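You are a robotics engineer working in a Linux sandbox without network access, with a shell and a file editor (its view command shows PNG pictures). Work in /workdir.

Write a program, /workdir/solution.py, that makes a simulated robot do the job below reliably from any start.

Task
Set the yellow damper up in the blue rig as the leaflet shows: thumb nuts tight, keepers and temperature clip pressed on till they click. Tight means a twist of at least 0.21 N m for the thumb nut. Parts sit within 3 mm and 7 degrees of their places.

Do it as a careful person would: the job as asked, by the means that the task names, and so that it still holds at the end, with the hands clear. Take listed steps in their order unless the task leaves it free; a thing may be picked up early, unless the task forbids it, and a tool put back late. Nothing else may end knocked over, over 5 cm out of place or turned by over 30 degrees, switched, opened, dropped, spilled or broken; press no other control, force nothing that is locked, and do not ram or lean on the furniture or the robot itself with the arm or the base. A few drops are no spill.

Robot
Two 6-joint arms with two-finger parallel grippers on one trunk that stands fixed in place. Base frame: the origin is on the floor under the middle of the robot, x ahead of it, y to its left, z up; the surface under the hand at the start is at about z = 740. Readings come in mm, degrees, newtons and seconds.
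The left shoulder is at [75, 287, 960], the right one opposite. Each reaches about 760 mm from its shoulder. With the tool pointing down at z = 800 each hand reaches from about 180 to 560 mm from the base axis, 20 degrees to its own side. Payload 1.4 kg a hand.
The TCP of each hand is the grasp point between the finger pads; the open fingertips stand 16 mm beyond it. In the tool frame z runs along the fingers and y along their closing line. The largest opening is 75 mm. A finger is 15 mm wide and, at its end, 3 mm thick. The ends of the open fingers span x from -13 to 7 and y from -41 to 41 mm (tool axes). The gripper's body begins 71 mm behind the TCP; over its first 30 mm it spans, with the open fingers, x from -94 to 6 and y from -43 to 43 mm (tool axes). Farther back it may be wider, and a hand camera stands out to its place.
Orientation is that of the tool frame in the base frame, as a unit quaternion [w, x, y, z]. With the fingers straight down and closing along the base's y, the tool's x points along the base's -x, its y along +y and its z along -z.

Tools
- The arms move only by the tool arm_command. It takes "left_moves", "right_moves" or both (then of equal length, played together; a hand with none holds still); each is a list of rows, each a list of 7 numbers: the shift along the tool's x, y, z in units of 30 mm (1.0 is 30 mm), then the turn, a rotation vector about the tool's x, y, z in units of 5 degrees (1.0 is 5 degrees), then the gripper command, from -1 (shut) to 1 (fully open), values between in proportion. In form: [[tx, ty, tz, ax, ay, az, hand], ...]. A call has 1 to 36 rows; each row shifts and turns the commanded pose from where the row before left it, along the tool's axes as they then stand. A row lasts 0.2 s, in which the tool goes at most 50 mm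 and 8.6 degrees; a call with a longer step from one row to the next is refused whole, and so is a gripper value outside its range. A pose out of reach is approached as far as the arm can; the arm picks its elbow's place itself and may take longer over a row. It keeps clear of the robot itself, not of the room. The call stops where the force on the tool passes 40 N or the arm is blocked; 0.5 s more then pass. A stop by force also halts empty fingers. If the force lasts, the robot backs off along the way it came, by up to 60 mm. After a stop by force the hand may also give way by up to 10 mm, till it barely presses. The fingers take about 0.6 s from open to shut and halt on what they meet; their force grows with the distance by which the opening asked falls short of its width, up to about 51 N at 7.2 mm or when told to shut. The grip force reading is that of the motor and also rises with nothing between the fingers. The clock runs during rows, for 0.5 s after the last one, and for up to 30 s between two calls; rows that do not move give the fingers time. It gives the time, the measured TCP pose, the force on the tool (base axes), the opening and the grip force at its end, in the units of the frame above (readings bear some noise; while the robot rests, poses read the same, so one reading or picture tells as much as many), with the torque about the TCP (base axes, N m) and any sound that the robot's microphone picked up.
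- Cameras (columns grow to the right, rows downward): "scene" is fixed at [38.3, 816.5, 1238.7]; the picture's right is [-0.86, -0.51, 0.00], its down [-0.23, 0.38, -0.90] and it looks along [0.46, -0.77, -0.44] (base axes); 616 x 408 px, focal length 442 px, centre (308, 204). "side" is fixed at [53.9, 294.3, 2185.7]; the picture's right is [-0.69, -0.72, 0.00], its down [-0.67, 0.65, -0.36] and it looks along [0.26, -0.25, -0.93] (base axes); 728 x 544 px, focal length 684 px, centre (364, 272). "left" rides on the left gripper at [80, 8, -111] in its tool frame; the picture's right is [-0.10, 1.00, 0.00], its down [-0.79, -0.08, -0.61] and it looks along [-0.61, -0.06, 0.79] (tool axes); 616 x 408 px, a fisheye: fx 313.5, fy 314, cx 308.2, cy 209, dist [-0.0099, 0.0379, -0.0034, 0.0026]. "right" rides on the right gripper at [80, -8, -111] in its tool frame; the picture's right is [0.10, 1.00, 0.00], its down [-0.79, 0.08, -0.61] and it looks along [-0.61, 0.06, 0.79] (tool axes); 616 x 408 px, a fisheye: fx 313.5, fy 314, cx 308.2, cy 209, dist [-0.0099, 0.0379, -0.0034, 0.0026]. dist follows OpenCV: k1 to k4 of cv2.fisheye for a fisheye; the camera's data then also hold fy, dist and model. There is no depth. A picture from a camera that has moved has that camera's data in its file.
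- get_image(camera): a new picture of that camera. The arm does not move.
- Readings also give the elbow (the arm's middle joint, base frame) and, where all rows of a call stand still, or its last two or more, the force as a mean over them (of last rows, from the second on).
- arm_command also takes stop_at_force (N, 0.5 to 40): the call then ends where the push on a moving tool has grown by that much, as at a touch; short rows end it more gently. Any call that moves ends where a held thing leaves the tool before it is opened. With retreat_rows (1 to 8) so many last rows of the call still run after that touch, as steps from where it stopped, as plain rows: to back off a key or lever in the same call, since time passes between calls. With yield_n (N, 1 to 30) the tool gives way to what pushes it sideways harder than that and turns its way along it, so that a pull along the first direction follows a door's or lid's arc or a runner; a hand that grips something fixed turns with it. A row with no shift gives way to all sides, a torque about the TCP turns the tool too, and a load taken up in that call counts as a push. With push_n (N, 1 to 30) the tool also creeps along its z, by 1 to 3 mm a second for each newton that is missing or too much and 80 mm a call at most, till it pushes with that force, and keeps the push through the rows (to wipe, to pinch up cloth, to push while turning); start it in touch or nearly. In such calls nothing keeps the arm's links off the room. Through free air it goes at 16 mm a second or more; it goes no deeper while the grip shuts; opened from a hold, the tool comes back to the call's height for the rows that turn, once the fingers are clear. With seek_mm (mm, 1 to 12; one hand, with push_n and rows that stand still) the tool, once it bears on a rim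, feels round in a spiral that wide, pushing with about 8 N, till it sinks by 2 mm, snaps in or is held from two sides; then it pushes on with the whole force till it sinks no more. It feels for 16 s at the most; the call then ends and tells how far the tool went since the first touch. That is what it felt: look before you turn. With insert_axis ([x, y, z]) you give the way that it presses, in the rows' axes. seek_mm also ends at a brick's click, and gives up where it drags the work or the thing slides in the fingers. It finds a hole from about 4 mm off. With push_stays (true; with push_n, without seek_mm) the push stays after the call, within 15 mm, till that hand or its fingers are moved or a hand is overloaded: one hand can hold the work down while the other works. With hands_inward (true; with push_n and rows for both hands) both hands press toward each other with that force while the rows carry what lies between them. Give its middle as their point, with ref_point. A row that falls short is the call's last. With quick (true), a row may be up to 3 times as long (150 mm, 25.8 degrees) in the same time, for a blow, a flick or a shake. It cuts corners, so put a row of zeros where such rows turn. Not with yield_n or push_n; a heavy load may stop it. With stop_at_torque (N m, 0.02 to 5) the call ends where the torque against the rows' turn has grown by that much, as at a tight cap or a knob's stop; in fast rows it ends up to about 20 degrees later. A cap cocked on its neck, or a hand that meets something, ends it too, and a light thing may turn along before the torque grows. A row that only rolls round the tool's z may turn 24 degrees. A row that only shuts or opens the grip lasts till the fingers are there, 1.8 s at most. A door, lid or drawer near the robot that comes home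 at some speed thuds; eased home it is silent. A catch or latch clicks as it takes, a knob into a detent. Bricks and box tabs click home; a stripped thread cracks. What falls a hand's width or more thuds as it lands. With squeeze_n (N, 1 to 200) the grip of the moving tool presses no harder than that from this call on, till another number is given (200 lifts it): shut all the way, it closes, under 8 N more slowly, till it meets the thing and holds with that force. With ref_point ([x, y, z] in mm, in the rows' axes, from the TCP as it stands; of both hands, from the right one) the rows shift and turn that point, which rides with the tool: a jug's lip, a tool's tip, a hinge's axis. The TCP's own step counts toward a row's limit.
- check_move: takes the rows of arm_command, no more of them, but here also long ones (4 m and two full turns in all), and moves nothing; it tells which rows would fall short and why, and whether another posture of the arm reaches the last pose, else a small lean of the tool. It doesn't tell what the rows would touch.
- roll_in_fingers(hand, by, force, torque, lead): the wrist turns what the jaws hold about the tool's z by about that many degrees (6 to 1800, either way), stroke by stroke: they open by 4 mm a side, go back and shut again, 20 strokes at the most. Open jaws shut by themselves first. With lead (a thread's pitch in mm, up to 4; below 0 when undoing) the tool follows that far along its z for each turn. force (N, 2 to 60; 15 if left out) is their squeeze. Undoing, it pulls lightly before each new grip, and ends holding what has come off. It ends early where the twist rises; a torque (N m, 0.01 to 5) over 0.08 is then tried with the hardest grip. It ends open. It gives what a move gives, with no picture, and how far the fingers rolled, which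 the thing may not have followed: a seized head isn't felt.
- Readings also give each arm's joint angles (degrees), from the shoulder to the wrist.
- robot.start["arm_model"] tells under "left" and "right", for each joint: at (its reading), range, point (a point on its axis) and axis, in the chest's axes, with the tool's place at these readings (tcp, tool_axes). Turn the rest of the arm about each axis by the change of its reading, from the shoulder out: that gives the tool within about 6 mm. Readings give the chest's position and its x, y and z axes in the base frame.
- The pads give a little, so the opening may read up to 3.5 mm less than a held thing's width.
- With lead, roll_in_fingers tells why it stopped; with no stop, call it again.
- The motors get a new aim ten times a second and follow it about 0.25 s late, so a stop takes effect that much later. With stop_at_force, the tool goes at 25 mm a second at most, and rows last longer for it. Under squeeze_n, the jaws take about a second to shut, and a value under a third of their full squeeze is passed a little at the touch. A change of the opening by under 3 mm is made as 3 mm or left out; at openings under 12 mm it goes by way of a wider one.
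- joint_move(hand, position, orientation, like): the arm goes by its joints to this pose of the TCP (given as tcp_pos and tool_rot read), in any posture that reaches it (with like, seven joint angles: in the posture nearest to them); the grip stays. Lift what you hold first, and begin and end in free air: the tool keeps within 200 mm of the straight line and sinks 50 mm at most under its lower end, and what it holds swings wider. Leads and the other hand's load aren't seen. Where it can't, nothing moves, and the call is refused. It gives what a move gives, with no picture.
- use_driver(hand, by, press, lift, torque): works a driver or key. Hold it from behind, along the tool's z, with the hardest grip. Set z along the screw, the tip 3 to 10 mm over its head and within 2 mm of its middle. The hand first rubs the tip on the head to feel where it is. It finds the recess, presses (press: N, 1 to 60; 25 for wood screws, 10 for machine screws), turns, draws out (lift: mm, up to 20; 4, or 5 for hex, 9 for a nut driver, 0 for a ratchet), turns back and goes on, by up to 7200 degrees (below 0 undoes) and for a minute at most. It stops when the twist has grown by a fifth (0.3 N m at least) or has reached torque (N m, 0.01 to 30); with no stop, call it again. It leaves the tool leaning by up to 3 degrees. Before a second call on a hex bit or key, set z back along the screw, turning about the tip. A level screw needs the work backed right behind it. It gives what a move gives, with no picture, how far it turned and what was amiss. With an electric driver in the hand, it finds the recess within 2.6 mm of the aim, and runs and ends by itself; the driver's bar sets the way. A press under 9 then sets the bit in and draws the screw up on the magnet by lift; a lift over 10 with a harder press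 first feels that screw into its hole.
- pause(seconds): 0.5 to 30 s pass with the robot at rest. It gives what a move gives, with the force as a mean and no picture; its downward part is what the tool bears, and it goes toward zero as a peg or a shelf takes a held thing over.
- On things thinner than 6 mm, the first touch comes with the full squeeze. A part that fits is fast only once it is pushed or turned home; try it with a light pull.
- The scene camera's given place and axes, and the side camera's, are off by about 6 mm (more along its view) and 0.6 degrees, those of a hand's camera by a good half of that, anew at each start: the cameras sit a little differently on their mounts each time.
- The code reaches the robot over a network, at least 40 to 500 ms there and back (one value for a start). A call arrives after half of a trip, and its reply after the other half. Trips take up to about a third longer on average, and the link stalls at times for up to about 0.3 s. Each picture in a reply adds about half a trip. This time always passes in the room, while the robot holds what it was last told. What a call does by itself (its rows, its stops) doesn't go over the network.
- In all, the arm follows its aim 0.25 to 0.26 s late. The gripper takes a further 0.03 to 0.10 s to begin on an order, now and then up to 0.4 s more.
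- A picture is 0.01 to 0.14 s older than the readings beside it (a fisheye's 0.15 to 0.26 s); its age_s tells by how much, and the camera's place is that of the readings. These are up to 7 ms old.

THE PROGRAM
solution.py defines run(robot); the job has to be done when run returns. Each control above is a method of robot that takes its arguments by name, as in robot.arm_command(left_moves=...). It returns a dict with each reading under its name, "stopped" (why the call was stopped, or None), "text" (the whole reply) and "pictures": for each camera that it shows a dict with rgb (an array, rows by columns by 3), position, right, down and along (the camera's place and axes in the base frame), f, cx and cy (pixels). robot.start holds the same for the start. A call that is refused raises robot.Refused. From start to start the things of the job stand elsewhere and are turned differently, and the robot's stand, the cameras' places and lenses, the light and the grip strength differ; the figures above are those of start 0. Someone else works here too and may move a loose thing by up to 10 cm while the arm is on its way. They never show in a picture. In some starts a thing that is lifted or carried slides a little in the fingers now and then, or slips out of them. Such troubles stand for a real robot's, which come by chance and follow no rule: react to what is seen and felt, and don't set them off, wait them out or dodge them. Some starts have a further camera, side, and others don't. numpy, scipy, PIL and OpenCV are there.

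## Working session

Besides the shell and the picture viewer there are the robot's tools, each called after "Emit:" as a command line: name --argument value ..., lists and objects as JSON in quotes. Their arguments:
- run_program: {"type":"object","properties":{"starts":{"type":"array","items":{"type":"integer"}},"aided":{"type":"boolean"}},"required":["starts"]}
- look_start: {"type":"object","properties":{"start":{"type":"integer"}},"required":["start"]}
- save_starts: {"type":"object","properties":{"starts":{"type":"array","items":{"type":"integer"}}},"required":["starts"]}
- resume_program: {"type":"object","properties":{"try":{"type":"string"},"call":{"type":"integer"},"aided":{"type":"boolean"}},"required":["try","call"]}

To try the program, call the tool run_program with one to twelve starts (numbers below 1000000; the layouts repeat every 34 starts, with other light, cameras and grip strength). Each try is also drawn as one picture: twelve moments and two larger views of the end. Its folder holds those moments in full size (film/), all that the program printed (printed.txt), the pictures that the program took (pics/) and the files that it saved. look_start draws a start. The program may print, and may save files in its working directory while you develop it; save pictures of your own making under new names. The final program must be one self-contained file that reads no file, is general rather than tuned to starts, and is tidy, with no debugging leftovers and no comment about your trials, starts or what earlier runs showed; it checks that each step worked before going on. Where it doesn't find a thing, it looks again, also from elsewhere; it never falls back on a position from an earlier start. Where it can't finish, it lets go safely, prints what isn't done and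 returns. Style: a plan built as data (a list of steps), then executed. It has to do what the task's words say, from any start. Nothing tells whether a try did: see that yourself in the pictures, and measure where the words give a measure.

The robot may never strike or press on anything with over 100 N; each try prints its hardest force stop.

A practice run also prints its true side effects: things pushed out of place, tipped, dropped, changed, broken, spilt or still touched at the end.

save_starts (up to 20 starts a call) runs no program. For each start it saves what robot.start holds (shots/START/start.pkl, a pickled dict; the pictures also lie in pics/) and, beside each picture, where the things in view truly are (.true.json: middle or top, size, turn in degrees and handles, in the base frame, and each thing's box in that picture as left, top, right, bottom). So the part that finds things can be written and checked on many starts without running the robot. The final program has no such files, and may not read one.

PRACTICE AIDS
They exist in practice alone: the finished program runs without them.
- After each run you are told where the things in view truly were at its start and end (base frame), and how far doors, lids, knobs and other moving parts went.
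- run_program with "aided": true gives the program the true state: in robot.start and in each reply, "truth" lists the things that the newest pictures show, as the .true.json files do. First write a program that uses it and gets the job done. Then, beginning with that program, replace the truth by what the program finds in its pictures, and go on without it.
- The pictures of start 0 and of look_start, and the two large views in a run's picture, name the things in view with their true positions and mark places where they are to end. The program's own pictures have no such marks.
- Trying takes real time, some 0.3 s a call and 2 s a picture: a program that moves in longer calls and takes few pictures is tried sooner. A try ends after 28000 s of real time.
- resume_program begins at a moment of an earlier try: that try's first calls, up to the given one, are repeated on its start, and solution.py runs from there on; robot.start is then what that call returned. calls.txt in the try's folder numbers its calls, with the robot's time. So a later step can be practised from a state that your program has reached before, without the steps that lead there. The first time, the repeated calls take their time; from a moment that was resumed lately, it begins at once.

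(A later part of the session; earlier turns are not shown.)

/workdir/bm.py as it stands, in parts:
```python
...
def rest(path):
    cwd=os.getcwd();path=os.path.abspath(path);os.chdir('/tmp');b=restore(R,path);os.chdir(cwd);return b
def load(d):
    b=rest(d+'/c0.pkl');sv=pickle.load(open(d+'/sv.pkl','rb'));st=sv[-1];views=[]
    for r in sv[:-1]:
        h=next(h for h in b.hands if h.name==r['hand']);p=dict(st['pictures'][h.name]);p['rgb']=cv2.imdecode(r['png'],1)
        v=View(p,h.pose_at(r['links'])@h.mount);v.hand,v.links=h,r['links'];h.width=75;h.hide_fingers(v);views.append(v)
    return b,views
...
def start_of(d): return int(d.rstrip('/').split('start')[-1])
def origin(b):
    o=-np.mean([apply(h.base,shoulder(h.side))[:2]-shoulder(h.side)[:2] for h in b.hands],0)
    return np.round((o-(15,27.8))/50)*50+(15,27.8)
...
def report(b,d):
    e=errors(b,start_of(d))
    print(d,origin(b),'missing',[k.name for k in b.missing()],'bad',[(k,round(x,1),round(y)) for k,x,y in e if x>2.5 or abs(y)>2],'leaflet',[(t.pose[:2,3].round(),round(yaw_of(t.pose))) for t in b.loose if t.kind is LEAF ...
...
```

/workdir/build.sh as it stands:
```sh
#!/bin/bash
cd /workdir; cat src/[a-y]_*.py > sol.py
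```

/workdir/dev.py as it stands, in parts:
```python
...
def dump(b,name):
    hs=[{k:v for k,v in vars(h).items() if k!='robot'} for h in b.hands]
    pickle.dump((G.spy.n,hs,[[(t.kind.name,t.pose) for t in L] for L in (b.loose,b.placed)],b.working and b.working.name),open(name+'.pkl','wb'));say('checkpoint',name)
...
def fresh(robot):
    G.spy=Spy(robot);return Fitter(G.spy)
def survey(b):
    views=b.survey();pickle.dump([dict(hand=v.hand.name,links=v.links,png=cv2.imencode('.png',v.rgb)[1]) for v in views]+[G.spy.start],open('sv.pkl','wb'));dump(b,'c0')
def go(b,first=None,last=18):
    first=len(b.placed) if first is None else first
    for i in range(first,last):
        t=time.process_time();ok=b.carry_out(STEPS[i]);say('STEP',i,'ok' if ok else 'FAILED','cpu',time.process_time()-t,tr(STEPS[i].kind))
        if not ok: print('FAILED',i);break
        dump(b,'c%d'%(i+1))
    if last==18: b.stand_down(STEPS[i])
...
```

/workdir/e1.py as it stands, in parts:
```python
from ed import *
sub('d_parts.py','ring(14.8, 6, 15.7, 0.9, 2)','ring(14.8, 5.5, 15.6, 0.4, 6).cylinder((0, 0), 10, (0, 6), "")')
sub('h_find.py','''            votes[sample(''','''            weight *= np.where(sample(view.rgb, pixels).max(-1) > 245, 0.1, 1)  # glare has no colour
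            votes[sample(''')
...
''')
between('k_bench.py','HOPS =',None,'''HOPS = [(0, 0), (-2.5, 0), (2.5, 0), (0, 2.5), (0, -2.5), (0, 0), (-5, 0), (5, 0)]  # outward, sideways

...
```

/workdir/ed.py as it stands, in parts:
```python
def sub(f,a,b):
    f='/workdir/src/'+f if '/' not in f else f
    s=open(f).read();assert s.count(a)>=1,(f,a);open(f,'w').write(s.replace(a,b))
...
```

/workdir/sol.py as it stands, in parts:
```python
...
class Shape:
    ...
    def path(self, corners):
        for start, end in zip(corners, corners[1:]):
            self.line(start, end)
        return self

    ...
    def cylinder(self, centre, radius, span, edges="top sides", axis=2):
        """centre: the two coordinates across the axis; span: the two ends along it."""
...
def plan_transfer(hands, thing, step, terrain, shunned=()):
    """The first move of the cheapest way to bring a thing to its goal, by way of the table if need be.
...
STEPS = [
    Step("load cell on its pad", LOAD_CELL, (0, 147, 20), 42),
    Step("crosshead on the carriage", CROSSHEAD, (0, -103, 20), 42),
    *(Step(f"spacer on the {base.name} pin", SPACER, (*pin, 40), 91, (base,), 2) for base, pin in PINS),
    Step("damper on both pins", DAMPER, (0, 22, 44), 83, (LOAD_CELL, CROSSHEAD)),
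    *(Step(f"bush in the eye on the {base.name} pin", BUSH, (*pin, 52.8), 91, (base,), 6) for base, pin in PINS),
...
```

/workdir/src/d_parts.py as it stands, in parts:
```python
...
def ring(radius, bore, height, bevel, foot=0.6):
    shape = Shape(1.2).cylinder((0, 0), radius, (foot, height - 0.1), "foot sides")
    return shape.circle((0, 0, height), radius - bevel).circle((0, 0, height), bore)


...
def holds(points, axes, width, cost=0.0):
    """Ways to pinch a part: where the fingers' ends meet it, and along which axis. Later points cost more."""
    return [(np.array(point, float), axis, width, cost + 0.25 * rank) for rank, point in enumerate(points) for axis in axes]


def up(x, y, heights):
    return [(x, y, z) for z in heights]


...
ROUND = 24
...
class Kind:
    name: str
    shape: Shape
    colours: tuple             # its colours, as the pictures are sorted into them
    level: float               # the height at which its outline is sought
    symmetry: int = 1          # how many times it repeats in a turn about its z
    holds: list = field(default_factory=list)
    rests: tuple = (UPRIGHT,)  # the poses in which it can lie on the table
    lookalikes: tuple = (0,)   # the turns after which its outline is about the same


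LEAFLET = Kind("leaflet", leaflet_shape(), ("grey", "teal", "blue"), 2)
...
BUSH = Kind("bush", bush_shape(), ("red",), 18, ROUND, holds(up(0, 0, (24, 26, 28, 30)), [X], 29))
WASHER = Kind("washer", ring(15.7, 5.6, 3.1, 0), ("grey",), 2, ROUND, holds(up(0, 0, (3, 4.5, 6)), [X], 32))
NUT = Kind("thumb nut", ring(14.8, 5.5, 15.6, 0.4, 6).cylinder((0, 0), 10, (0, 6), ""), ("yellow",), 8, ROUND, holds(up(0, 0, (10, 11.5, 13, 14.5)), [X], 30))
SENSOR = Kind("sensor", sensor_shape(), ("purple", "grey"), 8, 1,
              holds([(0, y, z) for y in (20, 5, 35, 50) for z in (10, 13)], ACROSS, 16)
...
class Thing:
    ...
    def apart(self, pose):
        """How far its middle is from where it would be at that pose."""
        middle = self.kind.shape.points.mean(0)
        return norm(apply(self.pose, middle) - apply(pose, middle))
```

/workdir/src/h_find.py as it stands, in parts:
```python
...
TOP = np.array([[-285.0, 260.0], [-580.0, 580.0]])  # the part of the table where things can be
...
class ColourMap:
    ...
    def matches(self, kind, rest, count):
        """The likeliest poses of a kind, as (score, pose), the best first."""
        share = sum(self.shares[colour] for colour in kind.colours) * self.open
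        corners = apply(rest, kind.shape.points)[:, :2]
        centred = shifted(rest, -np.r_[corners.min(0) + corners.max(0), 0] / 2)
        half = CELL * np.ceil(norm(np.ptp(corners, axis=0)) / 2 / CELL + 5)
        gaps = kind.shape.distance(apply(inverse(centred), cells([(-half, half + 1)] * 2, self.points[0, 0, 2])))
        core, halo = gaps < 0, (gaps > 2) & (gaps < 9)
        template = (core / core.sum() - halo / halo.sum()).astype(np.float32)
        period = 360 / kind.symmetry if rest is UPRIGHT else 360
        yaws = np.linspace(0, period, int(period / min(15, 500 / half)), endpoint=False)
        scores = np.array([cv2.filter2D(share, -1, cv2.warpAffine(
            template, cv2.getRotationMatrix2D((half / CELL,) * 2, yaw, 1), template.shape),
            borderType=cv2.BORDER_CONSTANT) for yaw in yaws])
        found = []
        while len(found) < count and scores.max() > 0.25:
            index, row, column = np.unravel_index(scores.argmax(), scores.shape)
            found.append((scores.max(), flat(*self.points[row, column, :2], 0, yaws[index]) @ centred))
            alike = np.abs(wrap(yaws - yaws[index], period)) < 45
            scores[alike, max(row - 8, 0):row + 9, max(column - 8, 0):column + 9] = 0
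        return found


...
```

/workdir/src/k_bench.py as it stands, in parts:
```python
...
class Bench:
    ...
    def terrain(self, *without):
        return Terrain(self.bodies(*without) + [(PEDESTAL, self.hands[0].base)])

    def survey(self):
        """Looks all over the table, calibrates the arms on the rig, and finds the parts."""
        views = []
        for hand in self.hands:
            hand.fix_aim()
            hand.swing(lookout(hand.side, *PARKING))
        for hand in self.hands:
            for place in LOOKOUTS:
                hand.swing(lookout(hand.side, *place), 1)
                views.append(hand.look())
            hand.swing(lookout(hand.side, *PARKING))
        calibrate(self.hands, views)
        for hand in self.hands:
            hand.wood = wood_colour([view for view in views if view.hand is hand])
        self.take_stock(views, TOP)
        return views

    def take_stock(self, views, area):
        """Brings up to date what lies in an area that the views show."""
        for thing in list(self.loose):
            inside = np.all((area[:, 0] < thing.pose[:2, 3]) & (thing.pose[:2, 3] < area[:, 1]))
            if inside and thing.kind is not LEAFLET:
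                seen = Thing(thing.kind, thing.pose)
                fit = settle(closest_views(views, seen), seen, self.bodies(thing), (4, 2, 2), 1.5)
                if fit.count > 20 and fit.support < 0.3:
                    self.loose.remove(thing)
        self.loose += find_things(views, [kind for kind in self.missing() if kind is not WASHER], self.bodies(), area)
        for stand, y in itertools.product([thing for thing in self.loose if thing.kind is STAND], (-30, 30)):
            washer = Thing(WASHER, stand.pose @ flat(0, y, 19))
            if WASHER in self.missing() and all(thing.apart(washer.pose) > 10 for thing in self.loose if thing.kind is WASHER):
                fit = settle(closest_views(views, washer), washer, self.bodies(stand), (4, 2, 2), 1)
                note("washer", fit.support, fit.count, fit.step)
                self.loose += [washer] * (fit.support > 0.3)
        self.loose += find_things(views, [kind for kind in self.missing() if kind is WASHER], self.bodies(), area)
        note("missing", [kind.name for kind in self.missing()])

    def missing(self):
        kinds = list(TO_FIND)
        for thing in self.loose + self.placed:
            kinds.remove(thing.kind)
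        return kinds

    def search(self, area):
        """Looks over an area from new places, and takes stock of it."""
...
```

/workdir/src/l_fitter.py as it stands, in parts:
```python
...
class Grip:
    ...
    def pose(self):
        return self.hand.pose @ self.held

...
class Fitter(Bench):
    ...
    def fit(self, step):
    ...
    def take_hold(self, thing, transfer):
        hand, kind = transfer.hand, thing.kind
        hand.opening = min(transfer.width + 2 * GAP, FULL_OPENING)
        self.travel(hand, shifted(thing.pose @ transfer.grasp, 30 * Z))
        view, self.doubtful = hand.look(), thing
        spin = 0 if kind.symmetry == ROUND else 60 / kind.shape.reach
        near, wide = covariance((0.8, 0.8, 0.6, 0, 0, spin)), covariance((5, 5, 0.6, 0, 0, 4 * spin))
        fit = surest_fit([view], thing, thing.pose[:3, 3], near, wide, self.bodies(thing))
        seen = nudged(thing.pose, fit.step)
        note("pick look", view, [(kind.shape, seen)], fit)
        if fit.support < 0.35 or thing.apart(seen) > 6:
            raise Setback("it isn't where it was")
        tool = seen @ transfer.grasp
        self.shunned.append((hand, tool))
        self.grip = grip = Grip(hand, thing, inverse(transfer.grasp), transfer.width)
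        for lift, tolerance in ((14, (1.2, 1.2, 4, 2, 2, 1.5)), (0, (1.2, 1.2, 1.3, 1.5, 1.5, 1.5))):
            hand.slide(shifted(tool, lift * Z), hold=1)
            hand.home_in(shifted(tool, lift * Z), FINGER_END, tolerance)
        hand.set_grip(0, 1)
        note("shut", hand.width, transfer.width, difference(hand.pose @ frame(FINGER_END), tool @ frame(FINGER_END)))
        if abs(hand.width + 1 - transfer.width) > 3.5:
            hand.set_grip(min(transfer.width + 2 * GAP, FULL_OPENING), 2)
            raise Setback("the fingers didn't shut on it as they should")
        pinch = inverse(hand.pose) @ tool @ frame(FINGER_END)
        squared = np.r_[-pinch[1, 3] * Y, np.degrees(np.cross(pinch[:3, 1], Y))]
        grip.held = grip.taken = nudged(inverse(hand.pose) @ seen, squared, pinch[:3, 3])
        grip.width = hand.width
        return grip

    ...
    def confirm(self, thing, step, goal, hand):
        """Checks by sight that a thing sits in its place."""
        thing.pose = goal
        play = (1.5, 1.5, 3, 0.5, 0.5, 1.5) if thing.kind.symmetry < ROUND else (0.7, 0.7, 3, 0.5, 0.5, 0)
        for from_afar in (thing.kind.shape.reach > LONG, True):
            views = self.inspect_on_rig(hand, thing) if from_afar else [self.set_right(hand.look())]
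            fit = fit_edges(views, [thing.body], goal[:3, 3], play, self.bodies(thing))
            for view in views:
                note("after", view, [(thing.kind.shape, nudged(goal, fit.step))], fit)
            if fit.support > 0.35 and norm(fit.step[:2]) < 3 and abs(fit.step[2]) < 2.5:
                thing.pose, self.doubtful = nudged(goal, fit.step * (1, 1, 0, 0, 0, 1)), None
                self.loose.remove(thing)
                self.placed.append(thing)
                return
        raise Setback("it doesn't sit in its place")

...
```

View /workdir/v/a.png

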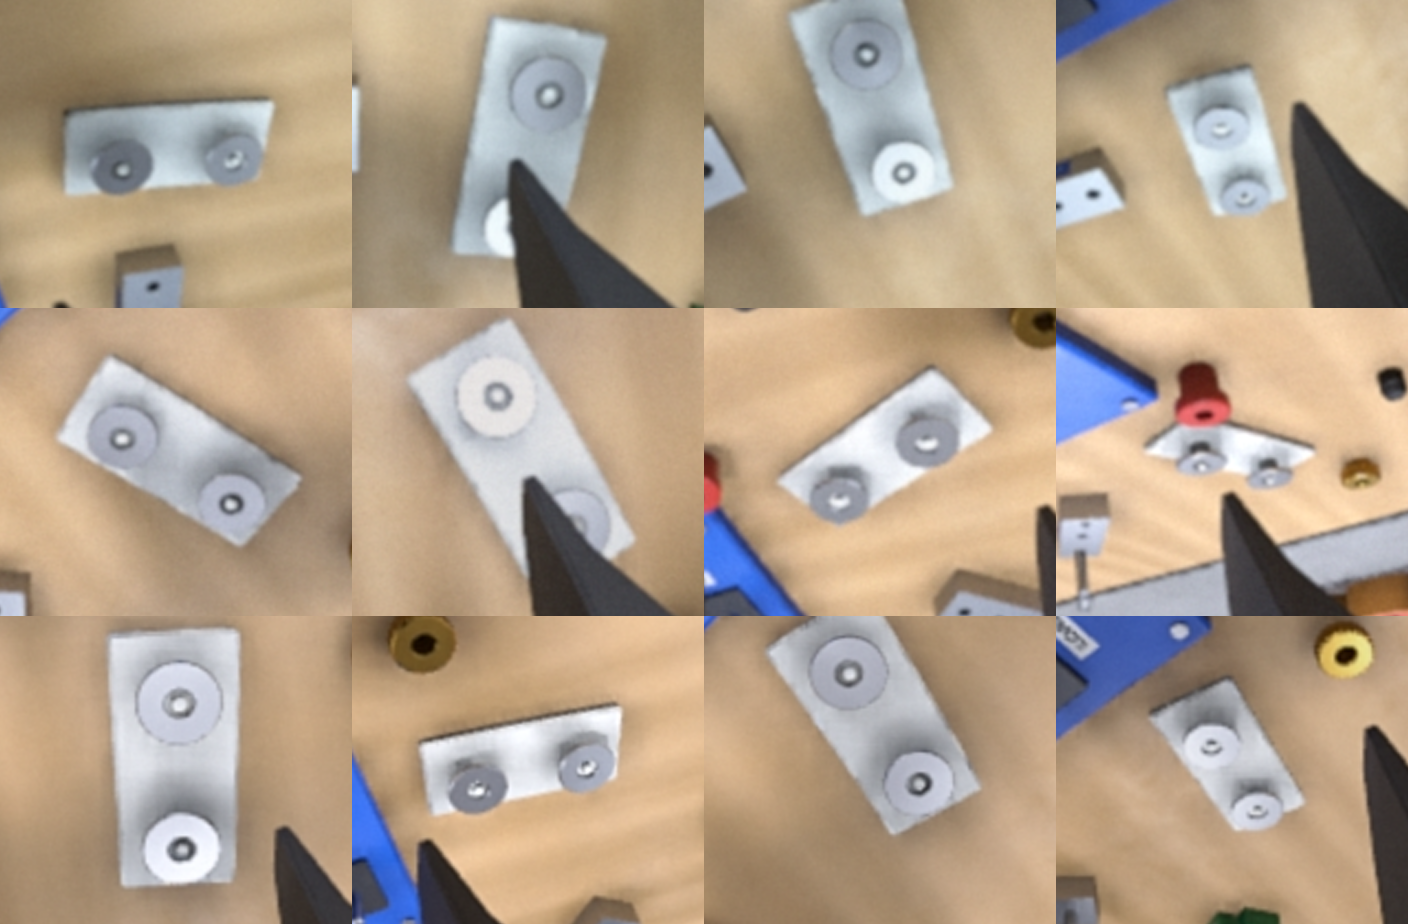

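```bash
cd /workdir; cat > e.py <<'E'
from ed import *
sub('h_find.py','cv2.BORDER_CONSTANT','cv2.BORDER_REPLICATE')
sub('d_parts.py','''    lookalikes: tuple = (0,)   # the turns after which its outline is about the same
''','''    lookalikes: tuple = (0,)   # the turns after which its outline is about the same
    plainly: float = 0.35      # the share of its edges that pictures confirm at the least
''')
sub('d_parts.py','[X], 32))','[X], 32), plainly=0.17)')
sub('d_parts.py','''NUT = Kind("thumb nut", ring(14.8, 5.5, 15.6, 0.4, 6).cylinder((0, 0), 10, (0, 6), ""), ("yellow",), 8, ROUND, holds(up(0, 0, (10, 11.5, 13, 14.5)), [X], 30))''','''NUT = Kind("thumb nut", ring(14.8, 5.5, 15.6, 0.4, 6).cylinder((0, 0), 10, (0, 6), ""), ("yellow",), 8, ROUND,
           holds(up(0, 0, (10, 11.5, 13, 14.5)), [X], 30), plainly=0.3)''')
sub('k_bench.py','fit.count > 20 and fit.support < 0.3:','fit.count > 20 and fit.support < 0.8 * thing.kind.plainly:')
sub('k_bench.py','(fit.support > 0.3)','(fit.support > WASHER.plainly)')
sub('k_bench.py','''        self.take_stock(views, TOP)
        return views''','''        self.take_stock(views, TOP)
        if self.missing():
            self.search(TOP)
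        return views''')
sub('l_fitter.py','if fit.support < 0.35 or thing.apart(seen) > 6:','if fit.support < kind.plainly or thing.apart(seen) > 8:')
sub('l_fitter.py','if fit.support > 0.35 and norm','if fit.support > thing.kind.plainly and norm')
E
python e.py; ./build.sh; cat > pl.py <<'E'
from bm import *
def plan_all(b,verbose=False):
    out=[]
    for i,step in enumerate(STEPS):
        things=sorted([t for t in b.loose if t.kind is step.kind],key=lambda t:-t.pose[1,3]);s='%d:'%i
        if not things: out.append(s+'MISSING');continue
        for k in range(5):
            for thing in things:
                tr_=plan_transfer(b.hands,thing,step,b.terrain(thing))
                if tr_: break
            if not tr_: s+='NONE(%d,%d)'%tuple(thing.pose[:2,3]);break
            s+='%s%d'%(tr_.hand.name[0],tr_.cost)
            if tr_.final: break
            thing.pose=tr_.target;things=[thing];s+='>'
        thing.pose=step.goal;b.loose.remove(thing);b.placed.append(thing);out.append(s)
    return out
if __name__=='__main__':
    for d in sorted(sum([glob.glob('runs/'+a) for a in sys.argv[1:]],[]),key=start_of):
        b=rest(d+'/c0.pkl');t=time.time();o=plan_all(b);print(start_of(d),origin(b),' '.join(x for x in o if not re.fullmatch(r'\d+:[lr]1?\d',x) or re.search(r'[lr]1[3-9]',x)),'%.0fs'%(time.time()-t),flush=True)
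E
python - <<'E' &
from bm import *
for s in (1,9):
    d='runs/038_start%d'%s;b,v=load(d);b.loose=[];b.take_stock(v,TOP);report(b,d);os.chdir(d);dump(b,'c0');os.chdir('../..')
E
python pl.py '038_start[02345]'; wait;  python pl.py '038_start[1678]' & python pl.py '038_start9' '038_start1?'; wait
```

```text
0 [515.  -22.2] 14:l46>l30 15:r21 17s
runs/038_start1 [415.  177.8] missing [] bad [] leaflet [(array([170.,   4.]), 1)]
2 [565.   77.8] 0:l25>l4 14:l34>l11 17:NONE(88,-176) 12s
runs/038_start9 [465.   27.8] missing [] bad [] leaflet [(array([138.,  34.]), 7)]
3 [465.  177.8] 0:l20 4:l29>l7 14:l48>l28>l5 13s
4 [465.   77.8] 1:r16 4:l28>l3 14:l28>l5 7s
5 [515.  -22.2] 14:l46>l30>l9 10s
1 [415.  177.8] 4:l45>l15 12:l14 14:l46>l28>l5 12s
9 [465.   27.8] 10:l13 14:l43>l27>l5 12s
10 [465.  -22.2] 11:l20>r4 14:l47>r29>l6 9s
6 [565.  127.8] 0:l26>l5 14:l38>l11 15:r20 12s
7 [465.   77.8] 12:l21 14:l28>l5 7s
11 [465.   27.8] 1:r22>r3 14:l28>l5 10s
8 [515.  127.8] 1:r23>r5 14:l43>l28>l6 14s
```

```bash
cd /workdir; cat > solution.py <<'E'
import sys; sys.path.insert(0,'/workdir')
from dev import *
def run(robot):
    b=fresh(robot);survey(b);go(b);print('placed',len(b.placed),'cpu %.0f'%time.process_time())
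E
```

```text
(no output)
```

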